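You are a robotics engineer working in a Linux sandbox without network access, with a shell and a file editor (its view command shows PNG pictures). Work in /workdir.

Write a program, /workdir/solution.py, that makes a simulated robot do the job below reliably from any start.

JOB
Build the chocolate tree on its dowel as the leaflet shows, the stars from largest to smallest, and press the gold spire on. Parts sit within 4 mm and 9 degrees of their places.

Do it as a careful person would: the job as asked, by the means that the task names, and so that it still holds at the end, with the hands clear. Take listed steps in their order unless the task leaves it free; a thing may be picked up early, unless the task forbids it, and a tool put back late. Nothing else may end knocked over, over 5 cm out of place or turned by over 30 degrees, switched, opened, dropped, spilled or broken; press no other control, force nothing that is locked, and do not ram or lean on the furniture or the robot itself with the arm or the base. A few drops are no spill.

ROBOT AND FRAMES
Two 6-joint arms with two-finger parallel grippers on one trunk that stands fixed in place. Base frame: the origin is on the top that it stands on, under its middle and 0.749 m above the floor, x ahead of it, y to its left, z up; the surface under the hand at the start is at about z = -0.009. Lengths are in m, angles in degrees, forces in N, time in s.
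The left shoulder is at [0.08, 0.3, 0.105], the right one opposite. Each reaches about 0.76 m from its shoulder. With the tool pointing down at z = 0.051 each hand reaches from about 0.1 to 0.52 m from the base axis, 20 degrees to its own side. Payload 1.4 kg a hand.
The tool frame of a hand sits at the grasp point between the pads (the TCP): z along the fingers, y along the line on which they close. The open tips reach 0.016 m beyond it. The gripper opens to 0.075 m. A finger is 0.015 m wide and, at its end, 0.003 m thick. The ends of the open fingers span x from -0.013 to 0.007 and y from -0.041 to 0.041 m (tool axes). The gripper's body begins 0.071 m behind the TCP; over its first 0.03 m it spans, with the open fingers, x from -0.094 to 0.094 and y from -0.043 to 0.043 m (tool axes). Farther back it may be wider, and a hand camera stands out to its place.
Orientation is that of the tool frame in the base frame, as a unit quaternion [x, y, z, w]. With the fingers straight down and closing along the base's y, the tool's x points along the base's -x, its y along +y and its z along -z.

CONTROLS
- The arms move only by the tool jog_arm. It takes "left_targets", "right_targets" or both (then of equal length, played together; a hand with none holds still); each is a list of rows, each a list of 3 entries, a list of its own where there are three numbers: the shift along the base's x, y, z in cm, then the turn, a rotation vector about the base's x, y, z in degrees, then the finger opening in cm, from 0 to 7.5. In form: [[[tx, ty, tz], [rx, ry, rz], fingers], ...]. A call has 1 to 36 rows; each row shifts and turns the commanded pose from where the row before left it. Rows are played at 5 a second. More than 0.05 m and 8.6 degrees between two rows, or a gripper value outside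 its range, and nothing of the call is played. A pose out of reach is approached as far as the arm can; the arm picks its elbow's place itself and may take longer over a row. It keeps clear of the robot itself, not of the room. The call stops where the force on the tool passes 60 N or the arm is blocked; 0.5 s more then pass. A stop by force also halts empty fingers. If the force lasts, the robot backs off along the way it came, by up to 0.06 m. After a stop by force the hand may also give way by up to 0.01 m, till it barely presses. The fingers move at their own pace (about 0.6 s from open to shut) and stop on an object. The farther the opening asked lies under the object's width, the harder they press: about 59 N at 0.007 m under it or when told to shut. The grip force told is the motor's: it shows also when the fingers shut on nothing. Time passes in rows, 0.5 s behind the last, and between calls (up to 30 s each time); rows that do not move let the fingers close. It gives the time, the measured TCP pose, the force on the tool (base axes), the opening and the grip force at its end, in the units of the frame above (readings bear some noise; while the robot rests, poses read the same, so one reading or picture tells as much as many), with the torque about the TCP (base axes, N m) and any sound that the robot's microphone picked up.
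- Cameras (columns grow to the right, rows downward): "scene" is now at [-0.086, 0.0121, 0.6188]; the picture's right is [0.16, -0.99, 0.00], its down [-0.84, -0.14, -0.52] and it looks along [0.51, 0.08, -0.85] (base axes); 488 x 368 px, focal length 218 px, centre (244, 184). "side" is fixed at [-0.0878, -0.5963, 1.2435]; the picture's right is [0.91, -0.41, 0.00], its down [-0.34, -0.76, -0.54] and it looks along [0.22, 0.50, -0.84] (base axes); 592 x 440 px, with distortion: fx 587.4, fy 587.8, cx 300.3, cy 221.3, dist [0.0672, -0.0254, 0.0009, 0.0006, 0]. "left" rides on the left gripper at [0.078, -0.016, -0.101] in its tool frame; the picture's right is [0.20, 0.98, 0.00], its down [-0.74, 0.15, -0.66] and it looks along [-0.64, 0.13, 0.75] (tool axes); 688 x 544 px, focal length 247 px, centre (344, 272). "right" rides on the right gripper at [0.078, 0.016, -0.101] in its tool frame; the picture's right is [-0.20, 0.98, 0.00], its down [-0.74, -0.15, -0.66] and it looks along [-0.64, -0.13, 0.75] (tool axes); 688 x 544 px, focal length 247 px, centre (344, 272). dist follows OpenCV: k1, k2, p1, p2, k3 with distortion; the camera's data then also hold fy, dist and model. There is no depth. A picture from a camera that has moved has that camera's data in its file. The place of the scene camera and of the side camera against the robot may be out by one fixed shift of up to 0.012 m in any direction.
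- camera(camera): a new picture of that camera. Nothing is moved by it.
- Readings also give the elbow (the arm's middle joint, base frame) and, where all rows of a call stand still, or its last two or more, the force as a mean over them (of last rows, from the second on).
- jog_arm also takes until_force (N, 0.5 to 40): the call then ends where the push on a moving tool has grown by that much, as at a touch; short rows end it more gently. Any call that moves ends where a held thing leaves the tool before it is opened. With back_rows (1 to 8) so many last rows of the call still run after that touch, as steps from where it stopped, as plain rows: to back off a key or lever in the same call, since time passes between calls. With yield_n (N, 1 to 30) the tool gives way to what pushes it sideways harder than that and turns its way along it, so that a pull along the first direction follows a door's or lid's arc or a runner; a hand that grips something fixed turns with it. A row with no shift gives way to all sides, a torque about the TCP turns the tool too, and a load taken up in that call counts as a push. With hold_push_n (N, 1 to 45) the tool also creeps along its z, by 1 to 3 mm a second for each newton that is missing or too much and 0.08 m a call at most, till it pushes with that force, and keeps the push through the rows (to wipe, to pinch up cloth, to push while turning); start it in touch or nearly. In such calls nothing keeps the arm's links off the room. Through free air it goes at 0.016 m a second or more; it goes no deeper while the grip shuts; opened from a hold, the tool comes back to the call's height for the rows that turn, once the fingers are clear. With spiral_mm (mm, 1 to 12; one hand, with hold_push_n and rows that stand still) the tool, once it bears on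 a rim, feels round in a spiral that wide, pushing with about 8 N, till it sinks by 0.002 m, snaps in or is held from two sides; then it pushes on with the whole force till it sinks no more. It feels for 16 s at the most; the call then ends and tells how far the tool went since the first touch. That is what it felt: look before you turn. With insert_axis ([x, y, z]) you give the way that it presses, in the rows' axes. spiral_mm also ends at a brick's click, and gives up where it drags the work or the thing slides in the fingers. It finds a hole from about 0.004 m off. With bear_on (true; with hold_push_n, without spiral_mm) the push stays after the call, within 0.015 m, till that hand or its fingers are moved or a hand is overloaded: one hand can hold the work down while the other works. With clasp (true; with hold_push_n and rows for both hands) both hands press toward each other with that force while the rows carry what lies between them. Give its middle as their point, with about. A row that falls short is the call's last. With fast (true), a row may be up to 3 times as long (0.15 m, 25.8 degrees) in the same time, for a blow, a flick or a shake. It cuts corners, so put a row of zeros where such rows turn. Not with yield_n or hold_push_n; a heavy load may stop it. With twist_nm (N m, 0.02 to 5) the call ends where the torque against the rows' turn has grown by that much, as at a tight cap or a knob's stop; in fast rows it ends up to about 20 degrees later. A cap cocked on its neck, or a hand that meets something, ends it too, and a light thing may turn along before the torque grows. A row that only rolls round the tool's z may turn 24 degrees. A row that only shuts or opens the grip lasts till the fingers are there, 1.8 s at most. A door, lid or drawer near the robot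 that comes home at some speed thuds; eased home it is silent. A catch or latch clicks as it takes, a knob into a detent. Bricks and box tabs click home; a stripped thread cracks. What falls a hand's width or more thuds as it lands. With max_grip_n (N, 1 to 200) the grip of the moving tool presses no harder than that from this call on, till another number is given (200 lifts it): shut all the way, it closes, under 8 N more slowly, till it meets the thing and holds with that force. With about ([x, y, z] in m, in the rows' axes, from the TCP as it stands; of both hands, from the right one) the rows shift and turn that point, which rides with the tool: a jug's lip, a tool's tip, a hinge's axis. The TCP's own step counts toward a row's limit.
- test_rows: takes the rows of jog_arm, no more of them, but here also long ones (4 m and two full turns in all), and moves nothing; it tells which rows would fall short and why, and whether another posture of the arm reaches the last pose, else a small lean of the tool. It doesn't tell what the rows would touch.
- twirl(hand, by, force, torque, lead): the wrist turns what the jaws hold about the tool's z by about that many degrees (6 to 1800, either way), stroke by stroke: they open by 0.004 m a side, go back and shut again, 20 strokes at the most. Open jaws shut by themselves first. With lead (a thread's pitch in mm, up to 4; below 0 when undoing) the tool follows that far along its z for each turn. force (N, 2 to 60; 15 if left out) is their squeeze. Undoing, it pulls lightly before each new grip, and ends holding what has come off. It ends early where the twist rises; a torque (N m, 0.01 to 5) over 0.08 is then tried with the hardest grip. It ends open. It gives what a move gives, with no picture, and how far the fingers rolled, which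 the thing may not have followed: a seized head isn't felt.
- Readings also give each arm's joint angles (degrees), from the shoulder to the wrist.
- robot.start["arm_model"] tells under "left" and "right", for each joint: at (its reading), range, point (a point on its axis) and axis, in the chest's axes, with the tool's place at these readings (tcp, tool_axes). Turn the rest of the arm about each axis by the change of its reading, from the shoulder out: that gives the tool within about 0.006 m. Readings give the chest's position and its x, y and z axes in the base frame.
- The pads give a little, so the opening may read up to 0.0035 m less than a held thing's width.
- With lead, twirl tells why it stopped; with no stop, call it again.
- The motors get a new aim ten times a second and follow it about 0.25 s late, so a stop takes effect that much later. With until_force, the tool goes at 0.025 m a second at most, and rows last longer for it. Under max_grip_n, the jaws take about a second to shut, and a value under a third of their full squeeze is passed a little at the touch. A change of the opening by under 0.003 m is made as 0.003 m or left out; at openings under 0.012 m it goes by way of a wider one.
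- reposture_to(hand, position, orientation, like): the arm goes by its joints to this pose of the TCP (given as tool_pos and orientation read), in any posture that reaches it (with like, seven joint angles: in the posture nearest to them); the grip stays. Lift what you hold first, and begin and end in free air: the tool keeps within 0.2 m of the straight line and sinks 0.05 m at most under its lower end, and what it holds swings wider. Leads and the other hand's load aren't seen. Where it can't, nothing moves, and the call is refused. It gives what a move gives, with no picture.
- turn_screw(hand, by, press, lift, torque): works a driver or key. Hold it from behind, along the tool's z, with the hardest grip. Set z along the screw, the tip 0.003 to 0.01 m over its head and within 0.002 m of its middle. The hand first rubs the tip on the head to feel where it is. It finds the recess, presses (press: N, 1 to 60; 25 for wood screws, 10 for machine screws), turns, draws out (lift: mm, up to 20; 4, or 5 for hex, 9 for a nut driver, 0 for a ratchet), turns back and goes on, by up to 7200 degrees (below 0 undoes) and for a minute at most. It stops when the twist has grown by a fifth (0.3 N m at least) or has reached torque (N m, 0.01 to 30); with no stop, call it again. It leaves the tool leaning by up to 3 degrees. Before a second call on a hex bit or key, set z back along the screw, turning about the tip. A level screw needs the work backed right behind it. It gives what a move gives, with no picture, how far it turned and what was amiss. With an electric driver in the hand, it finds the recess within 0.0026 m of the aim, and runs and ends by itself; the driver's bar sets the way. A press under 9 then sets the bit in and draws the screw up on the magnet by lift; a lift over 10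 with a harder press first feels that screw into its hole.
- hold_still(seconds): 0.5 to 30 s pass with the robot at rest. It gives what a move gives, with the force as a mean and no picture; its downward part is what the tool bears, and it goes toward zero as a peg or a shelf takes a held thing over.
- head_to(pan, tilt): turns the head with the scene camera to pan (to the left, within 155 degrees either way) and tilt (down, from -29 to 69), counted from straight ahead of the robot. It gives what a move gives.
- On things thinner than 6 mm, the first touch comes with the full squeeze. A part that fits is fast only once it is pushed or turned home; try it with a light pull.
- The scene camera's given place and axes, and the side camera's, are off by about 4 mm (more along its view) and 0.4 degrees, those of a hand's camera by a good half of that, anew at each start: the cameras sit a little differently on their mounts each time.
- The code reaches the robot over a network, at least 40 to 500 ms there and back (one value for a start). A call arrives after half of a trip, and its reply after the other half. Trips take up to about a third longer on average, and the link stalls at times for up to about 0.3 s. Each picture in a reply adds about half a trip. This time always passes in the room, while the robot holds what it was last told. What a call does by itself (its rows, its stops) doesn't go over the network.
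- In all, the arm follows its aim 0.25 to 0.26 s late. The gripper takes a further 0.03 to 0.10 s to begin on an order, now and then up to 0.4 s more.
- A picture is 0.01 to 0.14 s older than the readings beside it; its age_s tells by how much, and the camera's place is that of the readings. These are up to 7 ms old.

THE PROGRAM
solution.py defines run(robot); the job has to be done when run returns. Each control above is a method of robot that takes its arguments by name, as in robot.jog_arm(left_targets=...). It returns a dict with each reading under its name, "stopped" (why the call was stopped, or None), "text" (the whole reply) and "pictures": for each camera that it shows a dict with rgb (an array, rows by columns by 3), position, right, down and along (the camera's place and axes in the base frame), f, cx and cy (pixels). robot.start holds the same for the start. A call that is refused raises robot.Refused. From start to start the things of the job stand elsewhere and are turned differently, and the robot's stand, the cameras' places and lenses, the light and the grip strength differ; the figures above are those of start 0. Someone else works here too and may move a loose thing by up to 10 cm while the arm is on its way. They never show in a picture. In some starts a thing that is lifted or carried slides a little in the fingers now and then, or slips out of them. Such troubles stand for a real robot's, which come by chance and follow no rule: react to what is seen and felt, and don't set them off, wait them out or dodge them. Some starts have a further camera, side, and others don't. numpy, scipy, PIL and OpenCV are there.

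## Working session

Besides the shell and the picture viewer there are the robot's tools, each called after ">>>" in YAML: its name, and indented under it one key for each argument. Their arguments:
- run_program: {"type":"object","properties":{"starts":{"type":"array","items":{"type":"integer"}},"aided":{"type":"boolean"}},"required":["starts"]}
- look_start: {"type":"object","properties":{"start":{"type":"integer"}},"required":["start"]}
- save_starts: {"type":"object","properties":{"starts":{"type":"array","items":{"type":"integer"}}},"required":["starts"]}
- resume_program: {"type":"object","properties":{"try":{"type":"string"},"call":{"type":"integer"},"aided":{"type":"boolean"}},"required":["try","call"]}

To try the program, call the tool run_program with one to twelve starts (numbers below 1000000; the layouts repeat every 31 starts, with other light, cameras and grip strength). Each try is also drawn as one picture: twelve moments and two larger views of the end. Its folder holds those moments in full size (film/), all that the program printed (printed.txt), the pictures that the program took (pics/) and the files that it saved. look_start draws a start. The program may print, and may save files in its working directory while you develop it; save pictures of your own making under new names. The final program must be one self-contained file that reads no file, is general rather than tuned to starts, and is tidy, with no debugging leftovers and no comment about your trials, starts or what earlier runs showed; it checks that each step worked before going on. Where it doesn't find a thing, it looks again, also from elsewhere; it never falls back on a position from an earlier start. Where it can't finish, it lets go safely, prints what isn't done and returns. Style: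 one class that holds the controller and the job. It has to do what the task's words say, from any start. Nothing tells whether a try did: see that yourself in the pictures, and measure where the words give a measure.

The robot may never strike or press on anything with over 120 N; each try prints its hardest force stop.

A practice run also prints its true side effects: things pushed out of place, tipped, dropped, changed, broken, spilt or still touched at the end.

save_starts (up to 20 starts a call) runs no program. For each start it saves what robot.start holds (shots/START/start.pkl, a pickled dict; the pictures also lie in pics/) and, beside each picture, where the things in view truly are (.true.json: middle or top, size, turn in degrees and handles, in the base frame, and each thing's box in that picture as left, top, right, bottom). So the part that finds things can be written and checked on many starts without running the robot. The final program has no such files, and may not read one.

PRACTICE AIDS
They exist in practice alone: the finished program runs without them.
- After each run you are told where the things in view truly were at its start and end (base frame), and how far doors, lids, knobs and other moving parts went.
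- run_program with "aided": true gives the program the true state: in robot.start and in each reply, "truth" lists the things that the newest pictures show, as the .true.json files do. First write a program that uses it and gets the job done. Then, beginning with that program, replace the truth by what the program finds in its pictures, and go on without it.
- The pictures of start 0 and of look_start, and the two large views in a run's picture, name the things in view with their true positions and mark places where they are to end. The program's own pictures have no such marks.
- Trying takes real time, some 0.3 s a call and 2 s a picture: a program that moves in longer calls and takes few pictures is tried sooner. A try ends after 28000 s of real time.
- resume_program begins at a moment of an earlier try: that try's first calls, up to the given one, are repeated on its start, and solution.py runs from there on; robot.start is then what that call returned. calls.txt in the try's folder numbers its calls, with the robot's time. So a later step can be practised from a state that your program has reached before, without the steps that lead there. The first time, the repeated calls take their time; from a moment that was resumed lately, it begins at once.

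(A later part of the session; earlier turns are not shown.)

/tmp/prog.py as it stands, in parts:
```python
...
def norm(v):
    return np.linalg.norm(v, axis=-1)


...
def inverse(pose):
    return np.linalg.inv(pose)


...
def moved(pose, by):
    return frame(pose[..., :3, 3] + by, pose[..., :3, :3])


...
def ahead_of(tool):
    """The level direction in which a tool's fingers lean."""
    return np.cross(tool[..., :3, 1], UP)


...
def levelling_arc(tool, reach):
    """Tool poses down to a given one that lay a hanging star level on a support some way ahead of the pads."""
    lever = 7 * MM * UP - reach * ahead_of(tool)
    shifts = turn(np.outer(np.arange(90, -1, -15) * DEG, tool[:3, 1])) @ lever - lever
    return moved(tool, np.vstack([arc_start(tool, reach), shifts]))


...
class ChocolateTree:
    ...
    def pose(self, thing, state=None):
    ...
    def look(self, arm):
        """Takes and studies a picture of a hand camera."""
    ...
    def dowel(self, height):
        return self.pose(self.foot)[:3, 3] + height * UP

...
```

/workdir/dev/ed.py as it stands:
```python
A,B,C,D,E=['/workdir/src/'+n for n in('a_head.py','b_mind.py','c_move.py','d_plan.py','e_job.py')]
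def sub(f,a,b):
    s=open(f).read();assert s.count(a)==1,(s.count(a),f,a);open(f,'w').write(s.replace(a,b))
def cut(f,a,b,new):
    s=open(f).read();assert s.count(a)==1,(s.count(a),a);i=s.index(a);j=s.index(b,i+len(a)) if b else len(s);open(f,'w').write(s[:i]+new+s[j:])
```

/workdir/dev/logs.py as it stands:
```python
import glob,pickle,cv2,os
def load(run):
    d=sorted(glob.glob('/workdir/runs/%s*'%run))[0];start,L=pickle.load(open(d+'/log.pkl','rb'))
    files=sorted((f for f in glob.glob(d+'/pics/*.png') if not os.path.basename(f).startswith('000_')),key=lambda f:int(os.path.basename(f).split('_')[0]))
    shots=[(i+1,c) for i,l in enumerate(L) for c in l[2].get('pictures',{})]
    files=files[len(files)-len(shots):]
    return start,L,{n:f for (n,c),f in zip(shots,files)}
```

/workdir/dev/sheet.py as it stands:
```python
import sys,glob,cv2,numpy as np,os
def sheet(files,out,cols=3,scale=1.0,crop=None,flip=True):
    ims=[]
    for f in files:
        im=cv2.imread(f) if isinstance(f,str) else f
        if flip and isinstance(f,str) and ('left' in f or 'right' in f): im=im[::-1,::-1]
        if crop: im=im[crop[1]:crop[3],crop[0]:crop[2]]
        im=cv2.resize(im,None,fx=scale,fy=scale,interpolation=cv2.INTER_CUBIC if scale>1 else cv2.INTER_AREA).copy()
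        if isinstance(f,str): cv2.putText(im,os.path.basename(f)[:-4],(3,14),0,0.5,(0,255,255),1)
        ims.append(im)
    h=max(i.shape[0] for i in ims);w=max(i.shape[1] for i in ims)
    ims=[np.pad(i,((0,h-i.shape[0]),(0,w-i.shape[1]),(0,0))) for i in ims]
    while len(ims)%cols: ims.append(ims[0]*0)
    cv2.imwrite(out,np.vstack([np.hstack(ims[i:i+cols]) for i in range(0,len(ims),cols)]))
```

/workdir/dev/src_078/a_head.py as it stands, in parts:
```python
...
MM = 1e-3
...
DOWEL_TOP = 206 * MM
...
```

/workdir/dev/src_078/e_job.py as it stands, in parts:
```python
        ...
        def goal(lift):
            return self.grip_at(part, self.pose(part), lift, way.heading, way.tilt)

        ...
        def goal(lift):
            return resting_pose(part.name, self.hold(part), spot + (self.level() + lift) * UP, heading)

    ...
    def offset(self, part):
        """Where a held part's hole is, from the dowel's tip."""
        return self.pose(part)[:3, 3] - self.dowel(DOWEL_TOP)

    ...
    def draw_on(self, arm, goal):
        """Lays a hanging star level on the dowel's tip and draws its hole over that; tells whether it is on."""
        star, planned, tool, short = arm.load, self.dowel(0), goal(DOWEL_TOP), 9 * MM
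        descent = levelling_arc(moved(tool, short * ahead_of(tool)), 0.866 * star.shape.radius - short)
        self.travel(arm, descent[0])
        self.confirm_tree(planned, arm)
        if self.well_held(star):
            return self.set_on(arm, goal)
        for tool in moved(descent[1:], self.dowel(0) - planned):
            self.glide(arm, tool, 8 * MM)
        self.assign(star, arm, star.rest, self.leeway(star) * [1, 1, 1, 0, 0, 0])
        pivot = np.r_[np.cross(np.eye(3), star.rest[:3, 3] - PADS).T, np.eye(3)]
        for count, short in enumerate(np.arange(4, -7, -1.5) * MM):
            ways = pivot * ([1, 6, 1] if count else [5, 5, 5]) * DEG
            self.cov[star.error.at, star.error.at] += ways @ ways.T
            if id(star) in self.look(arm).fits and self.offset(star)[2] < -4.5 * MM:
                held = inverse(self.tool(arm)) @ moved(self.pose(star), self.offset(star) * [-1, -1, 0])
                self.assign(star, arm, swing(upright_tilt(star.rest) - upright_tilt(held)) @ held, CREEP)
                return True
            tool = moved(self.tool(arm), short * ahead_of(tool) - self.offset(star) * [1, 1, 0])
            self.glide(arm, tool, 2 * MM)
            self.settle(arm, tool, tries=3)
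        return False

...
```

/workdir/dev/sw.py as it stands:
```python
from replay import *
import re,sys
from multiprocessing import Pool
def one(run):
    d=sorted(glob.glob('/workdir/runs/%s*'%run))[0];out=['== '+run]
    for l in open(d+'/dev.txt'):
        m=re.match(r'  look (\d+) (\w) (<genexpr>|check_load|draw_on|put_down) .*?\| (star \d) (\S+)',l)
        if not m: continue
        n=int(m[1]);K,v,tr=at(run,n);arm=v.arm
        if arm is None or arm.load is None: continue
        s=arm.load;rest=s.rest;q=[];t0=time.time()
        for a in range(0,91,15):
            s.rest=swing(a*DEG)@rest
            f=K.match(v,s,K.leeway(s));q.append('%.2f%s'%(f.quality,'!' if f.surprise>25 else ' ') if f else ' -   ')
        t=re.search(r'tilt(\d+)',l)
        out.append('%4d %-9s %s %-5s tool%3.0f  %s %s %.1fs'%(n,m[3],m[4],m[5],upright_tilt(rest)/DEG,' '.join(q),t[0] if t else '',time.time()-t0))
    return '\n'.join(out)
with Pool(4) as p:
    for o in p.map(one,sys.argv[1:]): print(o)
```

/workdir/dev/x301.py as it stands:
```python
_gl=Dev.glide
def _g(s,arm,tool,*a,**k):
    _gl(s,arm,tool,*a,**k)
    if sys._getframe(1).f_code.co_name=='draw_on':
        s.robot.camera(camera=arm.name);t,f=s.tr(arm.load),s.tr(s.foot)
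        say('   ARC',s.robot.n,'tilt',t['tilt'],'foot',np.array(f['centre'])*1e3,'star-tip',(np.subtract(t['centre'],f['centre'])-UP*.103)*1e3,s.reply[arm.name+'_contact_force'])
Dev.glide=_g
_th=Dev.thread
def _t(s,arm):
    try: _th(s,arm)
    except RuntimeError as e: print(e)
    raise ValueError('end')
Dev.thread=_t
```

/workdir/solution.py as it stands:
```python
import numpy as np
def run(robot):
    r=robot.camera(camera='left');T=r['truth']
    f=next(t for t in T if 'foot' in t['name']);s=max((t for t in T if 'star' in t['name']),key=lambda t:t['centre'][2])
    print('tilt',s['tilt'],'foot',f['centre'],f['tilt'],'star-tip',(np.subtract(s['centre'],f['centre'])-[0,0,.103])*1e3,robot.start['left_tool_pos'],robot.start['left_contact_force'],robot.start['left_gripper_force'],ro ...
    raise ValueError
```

```bash
cd /workdir; sed -n 1,75p src/a_head.py; cat src/d_plan.py
```

```text
"""Builds the chocolate tree on its dowel and presses the spire on.

One Kalman filter holds the errors of both arms and of the cameras together with the pose of
every thing. It is fed by fitting the outlines of the things to the edges in each picture.
Lengths are in m and angles in radians, unless a name or a comment says otherwise.
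"""
from functools import lru_cache
from itertools import islice, product
from types import SimpleNamespace as Record

import cv2
import numpy as np
from scipy import ndimage
from scipy.sparse.csgraph import dijkstra
from scipy.spatial import ConvexHull
from scipy.spatial.transform import Rotation

MM = 1e-3
DEG = np.pi / 180
UP = np.array([0.0, 0.0, 1.0])

# The parts, as the leaflet orders them. A star is given by the radii of its tips and notches.
STARS = {"star 1": (66, 28.8), "star 2": (58, 26.8), "star 3": (50, 24.8),
         "star 4": (43, 22.8), "star 5": (36, 20.8), "star 6": (29, 18.8)}
ORDER = ["trunk", "star 1", "ring", "star 2", "ring", "star 3", "ring", "star 4", "ring",
         "star 5", "ring", "star 6", "spire"]
FOOT_TOP = 24 * MM
DOWEL_TOP = 206 * MM

# The arms: joint ranges, joint stiffness in N m / rad and the TCP as seen from the wrist.
JOINT_LOW = np.array([-148, -88, 2, -88, 2, -118]) * DEG
JOINT_HIGH = np.array([173, 118, 175, 88, 178, 118]) * DEG
STIFFNESS = np.array([370.0, 370.0, 400.0, 17.0, 17.0, 17.0])
UPPER_ARM, FOREARM, WRIST_LINK, ELBOW_BEND = 0.264, 0.25224, 0.0741, 13.76 * DEG
WRIST_TO_TCP = np.array([0.044, 0.0, 0.1663])
MAX_GAP = 75 * MM
FLAT = np.array([6.3, 7.5, -30]) * MM  # a point on the flat back of a shut finger
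PADS = np.array([1.0, 0.0, 10.0]) * MM  # where the fingers touch a part

# How the job is done.
HOVER = 50 * MM       # over the table, before a part is taken or put down
APPROACH = 25 * MM    # over the dowel, before a part is threaded
MIDFIELD = np.array([0.33, 0.0, 0.0])  # where both arms reach well
DETOUR = 3.0          # the cost of putting a part down on the way to take it anew
CREEP = np.array([0.4 * MM, 0.15 * MM, 0.4 * MM, 0.3 * DEG, 0.8 * DEG, 0.3 * DEG])  # of a part in the fingers
GENTLE = 8            # a grip, in N, that soft chocolate stands
FIRM = 25             # a grip, in N, that holds a star level
PAD_GIVE = 0.055 * MM  # for each newton of grip
PRESS = 76.0          # the hardest push that is asked of an arm, in N; it gives about 0.7 of it


# ---------------------------------------------------------------- poses

def vec(x, y, z):
    return np.stack(np.broadcast_arrays(x, y, z), -1).astype(float)


def norm(v):
    return np.linalg.norm(v, axis=-1)


def frame(place=(0, 0, 0), axes=np.eye(3)):
    """Homogeneous poses; like all helpers here it takes one item or a batch."""
    place = np.asarray(place, float)
    pose = np.zeros(np.broadcast_shapes(place.shape[:-1], axes.shape[:-2]) + (4, 4))
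    pose[..., :3, :3], pose[..., :3, 3], pose[..., 3, 3] = axes, place, 1
    return pose


def turn(v):
    return Rotation.from_rotvec(np.reshape(v, (-1, 3))).as_matrix().reshape(np.shape(v) + (3,))


def turn_vector(axes):
    return Rotation.from_matrix(axes.reshape(-1, 3, 3)).as_rotvec().reshape(axes.shape[:-1])

    # ------------------------------------------------------------ planning

    def dowel(self, height):
        return self.pose(self.foot)[:3, 3] + height * UP

    def seat(self):
        """The height above the table at which the next part comes to rest."""
        return FOOT_TOP + sum(part.shape.height for part in self.stack)

    def limp(self, part):
        """Whether a part is a star that droops in the firmest grip it stands, and so is carried hanging."""
        return part.name in STARS and part.droops > (0 if self.firmness < FIRM else 2)

    def grip_at(self, part, pose, lift, heading, tilt):
        """The tool pose over or at a grip; a star that is to hang is taken deeper, or it would swing out."""
        floor = pose[2, 3] if part.name in STARS else self.level()
        tool = grip_pose(part.name, pose, floor + lift, heading, tilt)
        return moved(tool, (4 * ahead_of(tool) - 1.5 * UP) * MM * self.limp(part))

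    def due_yaw(self, name):
        """The yaw at which the topmost star has its tips over the notches of the one below."""
        yaws = np.array([yaw_of(self.pose(t)) for t in self.stack if t.name in STARS and t.name != name])
        if name not in STARS or not len(yaws):
            return None
        yaws = yaws + 30 * DEG * np.arange(len(yaws), 0, -1)
        return yaws[-1] + wrap(yaws - yaws[-1], 60 * DEG).mean() / 2

    def burden(self, arm, tools, opening, but, offsets, least=2 * MM):
        """How awkward a batch of tool poses is, shifted by each offset; infinite where one can't be had."""
        q = np.array([self.solve(arm, moved(tools, offset)) for offset in offsets])
        spare = joint_room(q).min(0)
        cost = np.where(spare > 3 * DEG, np.maximum(0, 1 - spare / (18 * DEG)) ** 2 * 3, np.inf)
        cost += 0.3 * (q[0, :, 4] - np.pi / 2) ** 2 + 0.1 * q[0, :, 5] ** 2
        cost += sum(2 * np.exp(-(joint_distance(q, snag).min(0) / 0.07) ** 2) for snag in arm.snags)
        fine = np.isfinite(cost)
        if fine.any():
            room = self.clearance(arm, q[[0, -1]][:, fine].reshape(-1, 6), opening, None, but, False, 15 * MM)
            room = room.reshape(2, -1).min(0)
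            cost[fine] += np.where(room > least, 3 * (1 - room / (15 * MM)) ** 2, np.inf)
        return cost

    def grips(self, part, pose, hover=HOVER):
        """Every way to take a part that lies at a pose, with its cost."""
        tilts = np.arange(-35, 51, 5) * DEG
        headings, tilts = (a.ravel() for a in np.meshgrid(grip_headings(part.name, pose), tilts))
        tools = self.grip_at(part, pose, 0, headings, tilts)
        helds = inverse(tools) @ pose
        skews = abs(helds[:, 1, 2])
        # Right beside an arm's base, the fingers may have to be spread round its corner.
        openings = {open_width(part.name)} | ({MAX_GAP} if base_distance(pose[:3, 3]) < 0.15 else set())
        ways = []
        for arm, opening in product(self.arms.values(), openings):
            costs = self.burden(arm, tools, opening, [part], [0 * UP, hover * UP]) + 12 * skews
            costs += (np.minimum(tilts + 15 * DEG, 0) / (20 * DEG)) ** 2 + (opening > min(openings))
            ways += [Record(arm=arm, heading=headings[k], tilt=tilts[k], tool=tools[k], held=helds[k], skew=skews[k],
                            opening=min(opening + 20 * MM * skews[k], MAX_GAP), hover=hover, cost=costs[k], spots=[])
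                     for k in np.flatnonzero(np.isfinite(costs))]
        return ways

    def viable(self, way):
        """Whether the robot lets its hand come down to a grip, with a little room to spare."""
        arm, place = way.arm, way.tool[:3, 3]
        if arm.opening != way.opening:
            self.fingers(arm, way.opening)
        spare = 4 * MM * bearing(heading_of(arm_base(np.sign(place[1])) - place))
        return self.admitted(arm, moved(way.tool, np.outer([0.6, 0, 1], way.hover * UP) + spare))

    def lowest(self, part, held):
        """How far down the dowel a part that is held so can be brought."""
        return entry_height("spire") if part.name == "spire" else max(self.seat(), DOWEL_TOP - headroom(held))

    def threading(self, arm, part, held):
        """The cost of threading a part that an arm holds so, and the best headings at the tip and below."""
        tilt, lowest = upright_tilt(held), self.lowest(part, held)
        fall = lowest - self.seat()
        flattest = np.pi if part.name == "spire" else 62 * DEG
        if not -5 * DEG <= tilt <= flattest or fall > (3 * MM if part.name in STARS else 75 * MM):
            return np.inf, 0, 0
        headings, yaw = np.arange(-180, 180, 10) * DEG, self.due_yaw(part.name)
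        if yaw is not None:
            headings += heading_of(ahead_of(upright_pose(held, UP, 0.0, yaw)))

        def costs(height, rise, hanging=False):
            tools = upright_pose(held, self.dowel(height), headings)
            offsets = [0 * UP, rise * UP] + [arc_start(tools, 0.866 * part.shape.radius)] * hanging
            return self.burden(arm, tools, grip_width(part.name), [part, self.foot] + self.stack, offsets, 8 * MM)

        top, way = costs(DOWEL_TOP - 7 * MM, APPROACH + 7 * MM, self.limp(part)), DOWEL_TOP - lowest
        middle_way, bottom = costs(lowest + way / 3, way / 3), costs(lowest, way / 3)
        ends = np.arange(0, 36, 1 if yaw is None else 6)[:, None]
        twists = np.array([0, -2, 2, -4, 4, -6, 6])[:1 if way < 20 * MM else None]
        total = (top[(ends + twists) % 36] + middle_way[(ends + twists // 2) % 36] / 2 + bottom[ends]) / 2.5
        total += abs(twists) * 0.3
        end, twist = np.unravel_index(total.argmin(), total.shape)
        comfort = (tilt - (85 if part.name == "spire" else 35) * DEG) / (25 * DEG)
        heading = headings[ends[end, 0]]
        return total.min() + (fall / 0.04) ** 2 + comfort ** 2, heading + twists[twist] * 10 * DEG, heading

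    def direct(self, part, pose, known):
        """The ways to take a part from a pose and thread it, cheapest first; known keeps threadings worked out."""
        ways = [way for way in self.grips(part, pose) if way.skew < 0.15]
        for way in ways:
            key = way.arm.name, round(upright_tilt(way.held) / DEG)
            if key not in known:
                known[key] = self.threading(way.arm, part, way.held)[0]
            way.cost += known[key]
        return sorted((way for way in ways if way.cost < np.inf), key=lambda way: way.cost)

    def table_room(self, part, places, far):
        """How far places on the table are from all things but a part, up to far."""
        room = np.full(places.shape[:-1], far)
        for thing in self.known():
            if thing is not part and thing.holder is self.table:
                local = apply(inverse(self.pose(thing)), places * [1, 1, 0] + (self.level() + 8 * MM) * UP)
                for piece in thing.shape.pieces:
                    room = np.minimum(room, (local @ piece.planes[:, :3].T + piece.planes[:, 3]).max(-1))
        return room

    def free_spots(self, part):
        """Places between the things where a part can lie in the open, the roomiest in the middle first."""
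        spots = self.spots[(abs(self.spots - MIDFIELD)[:, :2] < [0.19, 0.42]).all(1)]
        room = self.table_room(part, spots, 0.06 + part.shape.radius) - max(part.shape.radius, part.shape.height / 2)
        order = np.argsort(0.12 * norm(spots - MIDFIELD) - room + self.rng.uniform(0, 0.03, len(spots)))
        return spots[order[room[order] > 15 * MM]]

    def relay(self, arm, part, held, spot, known):
        """The cost of putting a held part down on a spot to thread it from there, and the best heading."""
        headings = np.arange(-180, 180, 20) * DEG
        tools = resting_pose(part.name, held, spot + self.level() * UP, headings)
        hanging = self.limp(part) or part is arm.load and self.hangs(part)
        offsets = [0 * UP, HOVER * UP] + [arc_start(tools, 1.7 * part.shape.radius)] * hanging
        costs = self.burden(arm, tools, open_width(part.name), [part], offsets, 6 * MM)
        order = np.argsort(costs)[:18 if has_yaw(part.name, tools[0] @ held) else 1:2]
        options = [(np.inf, 0)]
        for k in order[np.isfinite(costs[order])]:
            pose = moved(at_rest(part.name, tools[k] @ held), self.level() * UP)
            onward = [way.cost for way in self.direct(part, pose, known)]
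            options.append((costs[k] / 2 + min(onward + [50]), headings[k]))
        return min(options)

    def plan(self, part):
        """A grip that gets a part onto the dowel, by way of a spot on the table if that helps; None if hemmed in."""
        known = {}
        best = next(filter(self.viable, self.direct(part, self.pose(part), known)), Record(cost=np.inf))
        if best.cost < DETOUR + 1.5:
            return best
        grips = self.grips(part, self.pose(part))
        if min([way.cost for way in grips], default=np.inf) > 6:
            grips += self.grips(part, self.pose(part), 0.6 * HOVER)
        grips.sort(key=lambda way: way.cost + (way.tilt - 25 * DEG) ** 2)
        grips = list(islice(filter(self.viable, grips), 12))
        if not grips:
            return None
        for count, spot in enumerate(self.free_spots(part)[:60]):
            if count > 10 and best.cost < 20:
                break
            way = grips[min(int(self.rng.exponential(count / 3)), len(grips) - 1)]
            cost = DETOUR + way.cost + self.relay(way.arm, part, way.held, spot, known)[0]
            if cost < best.cost:
                best = Record(**{**vars(way), "cost": cost, "spots": [spot]})
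        if best.cost == np.inf:
            raise RuntimeError(f"no way was found to bring the {part.name} to the dowel")
        return best

    def nudging(self, part):
        """An arm, a pose for its shut fingers and a stroke from there that pushes a part into the open."""
        centre = middle(part.name, self.pose(part))
        rim = apply(self.pose(part), part.shape.edges[::5, :3]) - centre
        axes = attitude(*(a.ravel() * DEG for a in np.meshgrid(np.arange(0, 360, 20), [0, 25, 48])))
        options = []
        for arm, way in product(self.arms.values(), bearing(np.arange(0, 360, 15) * DEG)):
            room = self.table_room(part, centre + rim + np.outer([0, 0.01, 0.03, 0.06], way)[:, None], 0.04).min(1)
            if room.min() >= min(room[0], 3 * MM):
                behind = 18 * MM - (rim @ way).min()
                start = (centre - behind * way) * [1, 1, 0] + (self.level() + 7 * MM) * UP
                tools, stroke = frame(start - 15 * MM * axes[..., 2], axes), (behind + 30 * MM) * way
                costs = self.burden(arm, tools, 0, [], [0 * UP, HOVER * UP])
                costs += self.burden(arm, tools, 0, [part], [stroke / 2, stroke], 5 * MM)
                costs += 30 * norm(centre + 0.06 * way - MIDFIELD) - 100 * room[-1] + self.rng.uniform(0, 1)
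                options.append((costs.min(), arm, tools[costs.argmin()], stroke))
        cost, *nudge = min(options, key=lambda option: option[0], default=[np.inf])
        if cost == np.inf:
            raise RuntimeError(f"the fingers can't get at the {part.name}")
        return nudge

    def pressing(self, tip):
        """The arm and heading for a push down on a place: the soft wrist should have a short lever."""
        headings = np.arange(0, 360, 3) * DEG
        tools = pressing_pose(tip, headings)
        ways = []
        for arm in self.arms.values():
            costs = self.burden(arm, tools, 0, self.stack[-1:], [0 * UP, APPROACH * UP], 8 * MM)
            q = self.solve(arm, tools)
            lead = PRESS * press_lead(arm.side, q)
            costs += (norm(lead) / (10 * DEG)) ** 2 + np.maximum(0, DEG - joint_room(q + lead)) / DEG
            costs += np.maximum(0, abs(q[:, 4] - np.pi / 2) - 77 * DEG) / DEG + self.rng.uniform(0, 0.3, len(costs))
            ways.append((costs.min(), arm, headings[costs.argmin()]))
        cost, arm, heading = min(ways, key=lambda way: way[0])
        if cost == np.inf:
            raise RuntimeError("the top of the tree is out of reach")
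        return arm, heading
```

```bash
cd /workdir/dev; cp -r ../src src_089; cat > e18.py <<'EOF'
from ed import *
sub(E,'''        """Lays a hanging star level on the dowel's tip and draws its hole over that; tells whether it is on."""
        star, planned, tool, short = arm.load, self.dowel(0), goal(DOWEL_TOP), 9 * MM
        descent = levelling_arc(moved(tool, short * ahead_of(tool)), 0.866 * star.shape.radius - short)
''','''        """Lays a hanging star level on the dowel's tip and slides its hole over that; tells whether it is on."""
        star, planned, tool = arm.load, self.dowel(0), goal(DOWEL_TOP)
        beyond = 16 * MM  # borne on the far side of its hole, the star pushes the tree least
        descent = levelling_arc(moved(tool, -beyond * ahead_of(tool)), 0.866 * star.shape.radius + beyond)
''')
sub(E,'''        for count, short in enumerate(np.arange(4, -7, -1.5) * MM):
''','''        for count, past in enumerate(np.arange(-4, 7, 1.5) * MM):
''')
sub(E,'''            if id(star) in self.look(arm).fits and self.offset(star)[2] < -4.5 * MM:
                held = inverse(self.tool(arm)) @ moved(self.pose(star), self.offset(star) * [-1, -1, 0])
''','''            seen = id(star) in self.look(arm).fits
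            aside, sunk = self.offset(star) * [1, 1, 0], -self.offset(star)[2]
            if seen and sunk > 4.5 * MM and norm(aside) < 9 * MM:
                held = inverse(self.tool(arm)) @ moved(self.pose(star), -aside)
''')
sub(E,'''            tool = moved(self.tool(arm), short * ahead_of(tool) - self.offset(star) * [1, 1, 0])
''','''            if star.misses > 1 or sunk > 12 * MM or norm(self.dowel(0) - planned) > 20 * MM:
                break
            tool = moved(self.tool(arm), past * ahead_of(tool) - aside)
''')
EOF
python e18.py; sed -i 's/draw_on/slide_on/g' ../src/e_job.py x301.py x302.py; grep -n "draw_on" *.py ../src/*.py | cut -c1-150; sed -n 236,265p ../src/e_job.py
```

```text
final_079.py:1858:        if not (self.draw_on if self.hangs(part) else self.set_on)(arm, goal):
final_079.py:1908:    def draw_on(self, arm, goal):
sw.py:7:        m=re.match(r'  look (\d+) (\w) (<genexpr>|check_load|draw_on|put_down) .*?\| (star \d) (\S+)',l)
tail.py:62:            if a.load and who in ('set_on', 'draw_on', 'entered'):
    def slide_on(self, arm, goal):
        """Lays a hanging star level on the dowel's tip and slides its hole over that; tells whether it is on."""
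        star, planned, tool = arm.load, self.dowel(0), goal(DOWEL_TOP)
        beyond = 16 * MM  # borne on the far side of its hole, the star pushes the tree least
        descent = levelling_arc(moved(tool, -beyond * ahead_of(tool)), 0.866 * star.shape.radius + beyond)
        self.travel(arm, descent[0])
        self.confirm_tree(planned, arm)
        if self.well_held(star):
            return self.set_on(arm, goal)
        for tool in moved(descent[1:], self.dowel(0) - planned):
            self.glide(arm, tool, 8 * MM)
        self.assign(star, arm, star.rest, self.leeway(star) * [1, 1, 1, 0, 0, 0])
        pivot = np.r_[np.cross(np.eye(3), star.rest[:3, 3] - PADS).T, np.eye(3)]
        for count, past in enumerate(np.arange(-4, 7, 1.5) * MM):
            ways = pivot * ([1, 6, 1] if count else [5, 5, 5]) * DEG
            self.cov[star.error.at, star.error.at] += ways @ ways.T
            seen = id(star) in self.look(arm).fits
            aside, sunk = self.offset(star) * [1, 1, 0], -self.offset(star)[2]
            if seen and sunk > 4.5 * MM and norm(aside) < 9 * MM:
                held = inverse(self.tool(arm)) @ moved(self.pose(star), -aside)
                self.assign(star, arm, swing(upright_tilt(star.rest) - upright_tilt(held)) @ held, CREEP)
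                return True
            if star.misses > 1 or sunk > 12 * MM or norm(self.dowel(0) - planned) > 20 * MM:
                break
            tool = moved(self.tool(arm), past * ahead_of(tool) - aside)
            self.glide(arm, tool, 2 * MM)
            self.settle(arm, tool, tries=3)
        return False

    def entered(self, part, *viewers):
```

```bash
cd /workdir/dev; sed -i 's/draw_on/slide_on/g' tail.py sw.py; sed -n 640,688p ../src/a_head.py; python res.py 080_start301 340 x301.py; ls -la ../solution.py
```

```text
def resting_pose(name, held, spot, heading):
    """The tool pose that lays a held part on a spot of the table, with the hand camera clear of that."""
    tilt = upright_tilt(held)
    if name != "spire" and -50 * DEG < tilt < 68 * DEG:
        return upright_pose(held, spot, heading) @ swing(max(tilt - 50 * DEG, 0))
    x, _, z = held[:3, 2]
    axes = attitude(heading, np.arctan(-z / x) - np.sign(x) * 2 * DEG)
    return frame(spot + SHAPES[name].radius * UP - axes @ middle(name, held), axes)


def arc_start(tool, reach):
    """From a tool pose to where its levelling arc begins: the star hangs a little beyond the support."""
    return (reach + 13 * MM) * UP + (reach + 47 * MM) * ahead_of(tool)


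def levelling_arc(tool, reach):
    """Tool poses down to a given one that lay a hanging star level on a support some way ahead of the pads."""
    lever = 7 * MM * UP - reach * ahead_of(tool)
    shifts = turn(np.outer(np.arange(90, -1, -15) * DEG, tool[:3, 1])) @ lever - lever
    return moved(tool, np.vstack([arc_start(tool, reach), shifts]))


def entry_height(name):
    """The height at which a part has the dowel's tip safely in its hole."""
    return DOWEL_TOP - (4 if name == "spire" else 7) * MM


def headroom(held):
    """How much dowel may stand above a held part's underside before it meets the gripper's body."""
    (x, _, z), (sine, _, cosine) = held[:3, 3], -held[:3, 2]
    way = (z + 66 * MM) / max(cosine, 0.01)
    passes = (x - way * sine + 94 * MM) * cosine < -6 * MM
    return DOWEL_TOP if passes or cosine < 0.1 else way - 4 * MM * abs(sine) / cosine


def pressing_pose(place, heading):
    """The tool pose that has the flat of a finger level on a place."""
    axes = attitude(heading, 90 * DEG)
    return frame(place - axes @ FLAT, axes)


def eased(count):
    return (1 - np.cos(np.arange(1, count + 1) * np.pi / count)) / 2


def looseness(shift, yaw, lift=0.2 * MM, tilt=0.2 * DEG):
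    return np.array([shift, shift, lift, tilt, tilt, yaw])
-rw-r--r-- 1 agent agent 401593 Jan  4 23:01 ../solution.py
```

>>> resume_program:
  try: "080_start301"
  call: 340
  aided: true

```text
start 301: the program ran to its end; ended at 444 s after 64 calls; force stops 0; side effects: none; picture: runs/090_start301/film.png
truly, at the start (base frame, m): marble tree foot middle [0.382, 0.022, 0.095], turned -174.0 degrees; chocolate trunk middle [0.252, 0.269, 0.005], turned -28.0 degrees; chocolate star middle [0.512, -0.312, -0.002], turned -172.0 degrees; white chocolate ring middle [0.28, 0.162, -0.001], turned -9.0 degrees; chocolate star middle [0.385, 0.205, -0.002], turned 72.0 degrees; white chocolate ring middle [0.273, -0.19, -0.001], turned 112.0 degrees; chocolate star middle [0.288, 0.39, -0.002], turned 157.0 degrees; white chocolate ring middle [0.346, -0.269, -0.001], turned 16.0 degrees; chocolate star middle [0.431, -0.189, -0.002], turned 174.0 degrees; white chocolate ring middle [0.108, -0.109, -0.001], turned 145.0 degrees; chocolate star middle [0.079, 0.157, -0.002], turned -82.0 degrees; white chocolate ring middle [0.478, 0.318, -0.001], turned 86.0 degrees; chocolate star middle [0.396, -0.413, -0.002], turned 55.0 degrees; gold spire middle [0.159, 0.047, 0.006], turned -143.0 degrees; chocolate tree leaflet middle [0.611, 0.385, 0.125], turned -86.0 degrees
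truly, at the end (base frame, m): marble tree foot middle [0.385, 0.023, 0.095], turned -174.0 degrees; chocolate trunk middle [0.385, 0.023, 0.029], turned -63.0 degrees; chocolate star middle [0.386, 0.023, 0.048], turned -108.0 degrees; white chocolate ring middle [0.386, 0.023, 0.061], turned -44.0 degrees; chocolate star middle [0.385, 0.023, 0.074], turned 42.0 degrees; white chocolate ring middle [0.273, -0.19, -0.001], turned 112.0 degrees; chocolate star middle [0.284, 0.469, -0.002], turned 158.0 degrees; white chocolate ring middle [0.346, -0.269, -0.001], turned 16.0 degrees; chocolate star middle [0.431, -0.189, -0.002], turned 174.0 degrees; white chocolate ring middle [0.108, -0.109, -0.001], turned 145.0 degrees; chocolate star middle [0.079, 0.157, -0.002], turned -82.0 degrees; chocolate star middle [0.396, -0.413, -0.002], turned 55.0 degrees; gold spire middle [0.159, 0.047, 0.006], turned -143.0 degrees; chocolate tree leaflet middle [0.611, 0.385, 0.125], turned -86.0 degrees
Traceback (most recent call last):
  File "solution.py", line 2251, in run
    J = Dev(spy); J.run()
                  ~~~~~^^
  File "solution.py", line 2147, in run
    self.attempt(self.advance, tries)
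    ~~~~~~~~~~~~^^^^^^^^^^^^^^^^^^^^^
  File "solution.py", line 2106, in attempt
    step(*arguments)
    ~~~~^^^^^^^^^^^^
  File "solution.py", line 2123, in advance
    self.add(ORDER[len(self.stack)])
    ~~~~~~~~^^^^^^^^^^^^^^^^^^^^^^^^
  File "solution.py", line 2088, in add
    self.thread(arm)
    ~~~~~~~~~~~^^^^^
  File "solution.py", line 2282, in _t
    raise ValueError('end')
ValueError: end

stack 4 snapped False calls 62 pics 22 clock 443.9 cpu 3
```

```bash
cd /workdir/dev; cut -c1-220 ../runs/090_start301/dev.txt | head -60; python res.py 078_start227 164 x301.py
```

```text
  look 4 l slide_on fits 3 known 15 | star 2 MISS [ -0.9 -18.7  37.8] tilt51 yaw1 | foot q0.90 n31 [-16.6  -1.7   1.7] tilt0 | off [ 62.6 -69.9  76.1] true [ 47. -53.  40.]
   ARC 6 tilt 51 foot [384.  25.  95.] star-tip [ 18. -26.  24.] [5.2, -2.1, 3.0]
   ARC 8 tilt 50 foot [384.  25.  95.] star-tip [ 10. -15.  27.] [4.0, -3.0, 2.4]
   ARC 10 tilt 51 foot [384.  25.  95.] star-tip [-1. -1. 24.] [3.1, -3.3, 1.8]
   ARC 12 tilt 48 foot [383.  25.  95.] star-tip [-5.  6. 21.] [3.6, -2.5, 1.7]
   ARC 14 tilt 32 foot [383.  25.  95.] star-tip [-8.  7. 16.] [3.8, -3.1, 2.8]
   ARC 16 tilt 14 foot [383.  25.  95.] star-tip [-13.  11.  12.] [3.7, -2.9, 2.2]
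   ARC 18 tilt 1 foot [383.  25.  95.] star-tip [-14.  14.   6.] [2.3, -2.4, 2.7]
  look 19 l slide_on fits 7 known 15 | star 2 MISS [-12.9  -1.6   2. ] tilt1 yaw1 | foot q0.94 n176 [-15.7  -1.7   1.7] tilt0 | off [-11.3  14.2   0.3] true [-14.  14.  -0.]
   ARC 21 tilt 3 foot [383.  25.  95.] star-tip [-7.  7.  6.] [-3.3, 3.0, -3.3]
  look 25 l slide_on fits 7 known 15 | star 2 MISS [-13.3  -2.    1.6] tilt0 yaw1 | foot q0.98 n175 [-15.7  -1.7   1.7] tilt0 | off [-2.7  2.8 -0.1] true [-5.  3. -0.]
   ARC 27 tilt 1 foot [383.  25.  95.] star-tip [-5.  2.  7.] [-2.5, 3.4, -3.7]
  look 29 l slide_on fits 7 known 15 | star 2 MISS [-13.3  -2.2   1.4] tilt1 yaw1 | foot q0.96 n175 [-15.8  -1.7   1.7] tilt0 | off [-1.5  1.6  0.7] true [-4.  2.  1.]
   ARC 31 tilt 1 foot [383.  25.  95.] star-tip [-3.  1.  7.] [-3.3, 2.1, -3.5]
  look 32 l slide_on fits 7 known 15 | star 2 MISS [-12.9  -2.3   1.6] tilt1 yaw1 | foot q0.95 n175 [-15.8  -1.7   1.7] tilt0 | off [-0.1  0.4  0.9] true [-3.  1.  1.]
   ARC 34 tilt 2 foot [383.  25.  95.] star-tip [-1.  0.  5.] [-2.8, 2.7, -4.3]
  look 38 l slide_on fits 7 known 15 | star 2 MISS [-13.3  -2.2   3.6] tilt3 yaw1 | foot q0.93 n175 [-15.8  -1.7   1.7] tilt0 | off [ 1.4 -0.4  0.9] true [-1.  0. -1.]
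   ARC 40 tilt 3 foot [383.  25.  95.] star-tip [-1.  0.  5.] [0.0, 1.3, -4.7]
  look 41 l slide_on fits 8 known 15 | star 2 q0.65 n208 [-14.7  -2.3  -1.8] tilt3 yaw-1 | foot q0.96 n176 [-15.9  -1.7   1.7] tilt0 | off [-0.7 -0.2 -4.4] true [-1.  0. -1.]
   ARC 43 tilt 13 foot [382.  25.  95.] star-tip [ 1. -1. -2.] [-0.5, 2.6, -4.7]
  look 47 l slide_on fits 8 known 15 | star 2 q0.86 n123 [-13.9  -3.7   1.7] tilt12 yaw-2 | foot q0.94 n173 [-15.9  -0.7   1.7] tilt0 | off [ 2.1 -2.  -8.8] true [ 1.  0. -9.]
  look 62 l leave_on_dowel fits 7 known 15 | foot q0.88 n218 [-15.7  -1.3   1.7] tilt0 | star 2 q0.78 n215 [-15.9  -1.3   1.5] tilt0 yaw-1
Traceback (most recent call last):
  File "solution.py", line 2251, in run
    J = Dev(spy); J.run()
                  ~~~~~^^
  File "solution.py", line 2147, in run
    self.attempt(self.advance, tries)
    ~~~~~~~~~~~~^^^^^^^^^^^^^^^^^^^^^
  File "solution.py", line 2106, in attempt
    step(*arguments)
    ~~~~^^^^^^^^^^^^
  File "solution.py", line 2123, in advance
    self.add(ORDER[len(self.stack)])
    ~~~~~~~~^^^^^^^^^^^^^^^^^^^^^^^^
  File "solution.py", line 2088, in add
    self.thread(arm)
    ~~~~~~~~~~~^^^^^
  File "solution.py", line 2282, in _t
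    raise ValueError('end')
ValueError: end
```

>>> resume_program:
  try: "078_start227"
  call: 164
  aided: true

```text
start 227: the program ran to its end; ended at 271 s after 14 calls; force stops 0; side effects: tr star0 is still touched; picture: runs/091_start227/film.png
truly, at the start (base frame, m): marble tree foot middle [0.331, -0.218, 0.094], turned -97.0 degrees; chocolate trunk middle [0.42, 0.149, 0.004], turned -50.0 degrees; chocolate star middle [0.229, -0.629, -0.003], turned 15.0 degrees; white chocolate ring middle [0.144, -0.009, -0.002], turned 158.0 degrees; chocolate star middle [0.136, -0.125, -0.003], turned 146.0 degrees; white chocolate ring middle [0.35, -0.348, -0.002], turned 3.0 degrees; chocolate star middle [0.279, 0.145, -0.003], turned -87.0 degrees; white chocolate ring middle [0.274, -0.442, -0.002], turned -172.0 degrees; chocolate star middle [0.366, -0.431, -0.003], turned -18.0 degrees; white chocolate ring middle [0.484, -0.263, -0.002], turned -126.0 degrees; chocolate star middle [0.378, -0.061, -0.003], turned -152.0 degrees; white chocolate ring middle [0.531, 0.077, -0.002], turned 1.0 degrees; chocolate star middle [0.116, -0.436, -0.003], turned -90.0 degrees; gold spire middle [0.564, -0.343, 0.005], turned 105.0 degrees; chocolate tree leaflet middle [0.678, 0.019, 0.124], turned -96.0 degrees
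truly, at the end (base frame, m): marble tree foot middle [0.325, -0.223, 0.094], turned -97.0 degrees; chocolate trunk middle [0.324, -0.223, 0.028], turned -99.0 degrees; chocolate star middle [0.326, -0.221, 0.199], turned 133.0 degrees; white chocolate ring middle [0.144, -0.009, -0.002], turned 158.0 degrees; chocolate star middle [0.136, -0.125, -0.003], turned 146.0 degrees; white chocolate ring middle [0.35, -0.348, -0.002], turned 3.0 degrees; chocolate star middle [0.279, 0.145, -0.003], turned -87.0 degrees; white chocolate ring middle [0.274, -0.442, -0.002], turned -172.0 degrees; chocolate star middle [0.366, -0.431, -0.003], turned -18.0 degrees; white chocolate ring middle [0.484, -0.263, -0.002], turned -126.0 degrees; chocolate star middle [0.378, -0.061, -0.003], turned -152.0 degrees; white chocolate ring middle [0.531, 0.077, -0.002], turned 1.0 degrees; chocolate star middle [0.116, -0.436, -0.003], turned -90.0 degrees; gold spire middle [0.564, -0.343, 0.005], turned 105.0 degrees; chocolate tree leaflet middle [0.678, 0.019, 0.124], turned -96.0 degrees
the star 1 didn't go onto the dowel
Traceback (most recent call last):
  File "solution.py", line 2251, in run
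    J = Dev(spy); J.run()
                  ~~~~~^^
  File "solution.py", line 2147, in run
    self.attempt(self.advance, tries)
    ~~~~~~~~~~~~^^^^^^^^^^^^^^^^^^^^^
  File "solution.py", line 2106, in attempt
    step(*arguments)
    ~~~~^^^^^^^^^^^^
  File "solution.py", line 2123, in advance
    self.add(ORDER[len(self.stack)])
    ~~~~~~~~^^^^^^^^^^^^^^^^^^^^^^^^
  File "solution.py", line 2088, in add
    self.thread(arm)
    ~~~~~~~~~~~^^^^^
  File "solution.py", line 2282, in _t
    raise ValueError('end')
ValueError: end

stack 1 snapped False calls 12 pics 4 clock 270.9 cpu 3
```

```bash
cd /workdir/dev; cut -c1-220 ../runs/091_start227/dev.txt | head -22; grep -n "draw_on" ../runs/078_start227/dev.txt | cut -c1-220; cat sw.py; cat common.py; cat replay.py
```

```text
  look 4 r slide_on fits 5 known 14 | star 1 q0.69 n201 [24.5 37.2 60.4] tilt80 yaw0 | foot q0.95 n12 [-16.1   8.7  -2.4] tilt0 | off [78.6 62.6 94.9] true [39. 34. 32.]
  look 7 r set_on fits 7 known 15 | star 1 MISS [-13.7  10.3  31. ] tilt18 yaw0 | foot q0.90 n257 [-16.1   8.6  -2.4] tilt0 | off [ 2.4  2.7 27.4] true [ 0.  1. -6.]
  look 10 r <genexpr> fits 7 known 15 | star 1 MISS [-13.9  10.   30.7] tilt18 yaw0 | foot q0.90 n258 [-16.2   9.4  -2.4] tilt0
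  look 11 l <genexpr> fits 6 known 15 | star 1 MISS [-14.   10.1  30.5] tilt18 yaw0 | foot q0.87 n199 [-16.3   9.4  -2.6] tilt0
PRINT the star 1 didn't go onto the dowel
Traceback (most recent call last):
  File "solution.py", line 2251, in run
    J = Dev(spy); J.run()
                  ~~~~~^^
  File "solution.py", line 2147, in run
    self.attempt(self.advance, tries)
    ~~~~~~~~~~~~^^^^^^^^^^^^^^^^^^^^^
  File "solution.py", line 2106, in attempt
    step(*arguments)
    ~~~~^^^^^^^^^^^^
  File "solution.py", line 2123, in advance
    self.add(ORDER[len(self.stack)])
    ~~~~~~~~^^^^^^^^^^^^^^^^^^^^^^^^
  File "solution.py", line 2088, in add
    self.thread(arm)
    ~~~~~~~~~~~^^^^^
  File "solution.py", line 2282, in _t
46:  look 168 r draw_on fits 5 known 15 | star 1 MISS | foot q0.86 n62 | off [78.4 62.2 58. ]
47:  look 176 r draw_on fits 8 known 15 | star 1 q0.73 n223 | foot q0.94 n253 | off [ 4.1 10.6  0.1]
48:  look 181 r draw_on fits 10 known 15 | star 1 q0.69 n212 | foot q0.93 n251 | off [ -0.1   0.8 -15.2]
80:  look 324 r draw_on fits 5 known 15 | star 2 MISS | foot q0.91 n68 | off [91.4 27.6 53. ]
81:  look 332 r draw_on fits 10 known 15 | star 2 q0.79 n212 | foot q0.92 n192 | off [8.8 7.1 0.5]
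82:  look 337 r draw_on fits 10 known 15 | star 2 q0.72 n210 | foot q0.88 n190 | off [  1.8   0.7 -10.1]
from replay import *
import re,sys
from multiprocessing import Pool
def one(run):
    d=sorted(glob.glob('/workdir/runs/%s*'%run))[0];out=['== '+run]
    for l in open(d+'/dev.txt'):
        m=re.match(r'  look (\d+) (\w) (<genexpr>|check_load|slide_on|put_down) .*?\| (star \d) (\S+)',l)
        if not m: continue
        n=int(m[1]);K,v,tr=at(run,n);arm=v.arm
        if arm is None or arm.load is None: continue
        s=arm.load;rest=s.rest;q=[];t0=time.time()
        for a in range(0,91,15):
            s.rest=swing(a*DEG)@rest
            f=K.match(v,s,K.leeway(s));q.append('%.2f%s'%(f.quality,'!' if f.surprise>25 else ' ') if f else ' -   ')
        t=re.search(r'tilt(\d+)',l)
        out.append('%4d %-9s %s %-5s tool%3.0f  %s %s %.1fs'%(n,m[3],m[4],m[5],upright_tilt(rest)/DEG,' '.join(q),t[0] if t else '',time.time()-t0))
    return '\n'.join(out)
with Pool(4) as p:
    for o in p.map(one,sys.argv[1:]): print(o)
import sys,pickle,json,glob,time,types,os
sys.path[:0]=['/workdir/dev']
import numpy as np,cv2
np.set_printoptions(precision=3,suppress=True,linewidth=200)
def source(): return ''.join(open(f).read() for f in sorted(glob.glob('/workdir/src/*.py')))
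open('/tmp/prog.py','w').write(source());sys.path.insert(0,'/tmp')
import prog
from prog import *
from sheet import sheet
def tname(t):
    n=t['name']
    if 'star' in n: return 'star %d'%(1+int(np.argmin([abs(s[0]*2e-3-t['size'][0]) for s in STARS.values()])))
    return n.split()[-1]
def alltruth(st):
    Tt={}
    for f in glob.glob(f'/workdir/shots/{st%31}/pics/*.true.json'):
        for t in json.load(open(f))['things']: Tt[(t['name'],tuple(t['centre']))]=t
    return list(Tt.values())
def true_rest(t):
    n=tname(t);c=np.array([*t['centre'][:2],0]);y=t['yaw']*DEG
    if n=='leaflet': return frame(c,turn(UP*y))@frame((0,-.0965,0))
    return lying(n,c,y+np.pi*(n=='spire'),n=='spire')
def overlay(J,view,things=None,z=1,box=None):
    im=((np.clip(view.image[:,:,2::-1]/255.,0,1))**.8*255).astype('u1');h,w=im.shape[:2];box=box or (0,0,w,h)
    im=cv2.resize(im[box[1]:box[3],box[0]:box[2]],None,fx=z,fy=z,interpolation=cv2.INTER_CUBIC)
    for t in things or J.known():
        o=trace(view,t.shape,inverse(J.eye(view,J.state))@J.pose(t),J.occlusion(view,J.state,t))
        for u in (o.uv-box[:2]+.5)*z-.5: cv2.circle(im,tuple(int(round(a)) for a in u),1 if z>1.5 else 0,(0,255,0) if id(t) in view.fits else (0,0,255),-1)
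    return im[::-1,::-1].copy() if view.arm else im
def errors(J,tr):
    o=[]
    for th in J.known():
        if th.holder is not J.table or th is J.leaflet: continue
        M=J.pose(th);c=middle(th.name,M);C=[t for t in tr if tname(t)==th.name];t=min(C,key=lambda t:norm(c-t['centre']))
        o.append((th.name,(c-t['centre'])*1e3))
    return o
def restored(start,run='007_start8'):
    J=ChocolateTree(Record(start=start));J.state,J.cov,L=pickle.load(open(f'/workdir/dev/{run}.state','rb'))
    for t,(k,r,s) in zip(J.things,L): t.holder=J.table if k else None;t.rest=r;t.sightings=s
    for a in J.arms.values(): J.fade(a.drift,0)
    return J
def zoom(J,v,th,size=420,pad=10,at=None,r=None):
    C=inverse(J.eye(v,J.state))@J.pose(th);uv=trace(v,th.shape,C).uv
    c=(uv.min(0)+uv.max(0))/2 if at is None else pixels(v,apply(C,np.array([at],float)))[0];r=r or (uv.max(0)-uv.min(0)).max()/2+pad
    z=size/2/r*(-1 if v.arm else 1);A=np.array([[z,0,size/2-z*c[0]],[0,z,size/2-z*c[1]]])
    im=cv2.warpAffine(((np.clip(v.image[:,:,2::-1]/255.,0,1))**.8*255).astype('u1'),A,(size,size),flags=cv2.INTER_CUBIC)
    o=trace(v,th.shape,C,J.occlusion(v,J.state,th),1.5)
    for p,w in zip(o.uv@A[:,:2].T+A[:,2],o.outward): cv2.circle(im,tuple(int(round(a)) for a in p),1,((0,255,0) if w else (255,200,0)) if id(th) in v.fits else (0,0,255),-1)
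    return im
"""Replays a run with its own source up to a call; gives the live object."""
import sys;sys.path.insert(0,'/workdir/dev')
from common import *
from logs import load
class Stop(BaseException): pass
class Replay:
    class Refused(Exception): pass
    def __init__(s,run,upto): s.start,s.L,s.F=load(run);s.i=0;s.upto=upto
    def reply(s,n):
        r=dict(s.L[n-1][2]);r['pictures']={c:{**p,'rgb':cv2.imread(s.F[n])[:,:,::-1].copy()} for c,p in r.get('pictures',{}).items()};return r
    def __getattr__(s,name):
        def call(**k):
            if s.i+1>=s.upto or s.i>=len(s.L): raise Stop
            s.i+=1;assert s.L[s.i-1][0]==name,(s.i,name,s.L[s.i-1][0])
            if 'refused' in s.L[s.i-1][2]: raise s.Refused(s.L[s.i-1][2]['refused'])
            return s.reply(s.i)
        return call
def replay(run,upto,hook=None):
    """state just before call number upto, as an object of the CURRENT source"""
    d=sorted(glob.glob('/workdir/runs/%s*'%run))[0];f=f'/tmp/rp_{os.path.basename(d)}_{upto}.pkl';R=Replay(run,upto)
    if not os.path.exists(f) or hook:
        m=types.ModuleType('old');exec(compile(open(d+'/solution.py').read(),d+'/solution.py','exec'),m.__dict__);m.print=lambda *a:0
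        J=m.Dev(m.Spy(R))
        if hook: hook(J,m)
        try: J.run()
        except Stop: pass
        pickle.dump({k:v for k,v in vars(J).items() if k!='robot' and not callable(v)},open(f,'wb'))
    K=ChocolateTree(Record(start=R.start));K.__dict__.update(pickle.load(open(f,'rb')));K.robot=R
    for t in K.things: t.shape=SHAPES[t.name]
    return K
def view_at(K,n):
    r=K.robot.reply(n);c=list(r['pictures'])[0];return K.view_of(r['pictures'][c],K.arms.get(c)),r.get('truth')
import io,functools
class U(pickle.Unpickler):
    def persistent_load(s,n): return SHAPES[n]
@functools.lru_cache(2)
def snaps(run):
    d=sorted(glob.glob('/workdir/runs/%s*'%run))[0];R=Replay(run,10**9)
    if not os.path.exists(d+'/snap.pkl'):
        m=types.ModuleType('old');exec(compile(open(d+'/solution.py').read(),d+'/solution.py','exec'),m.__dict__);m.print=lambda *a:0
        J=m.Dev(m.Spy(R));S={};vo=J.view_of
        class P(pickle.Pickler):
            def persistent_id(s,o): return next((n for n,v in m.SHAPES.items() if v is o),None) if type(o) is Record else None
        def view_of(p,a):
            b=io.BytesIO();P(b).dump({k:v for k,v in vars(J).items() if k not in('robot','reply') and not callable(v)});S[R.i]=b.getvalue();return vo(p,a)
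        J.view_of=view_of
        try: J.run()
        except (Stop,Exception): pass
        pickle.dump(S,open(d+'/snap.pkl','wb'))
    return R,pickle.load(open(d+'/snap.pkl','rb'))
def at(run,n):
    """the state before picture n was studied, as an object of the current source, with that view and the truth"""
    R,S=snaps(run);K=ChocolateTree(Record(start=R.start));new=dict(vars(K));K.__dict__.update(U(io.BytesIO(S[n])).load());K.robot=R
    for a,b in list(zip(K.things,new['things']))+list(zip(K.arms.values(),new['arms'].values())):
        for k,v in vars(b).items():
            if not hasattr(a,k): setattr(a,k,v)
    return (K,*view_at(K,n))
```

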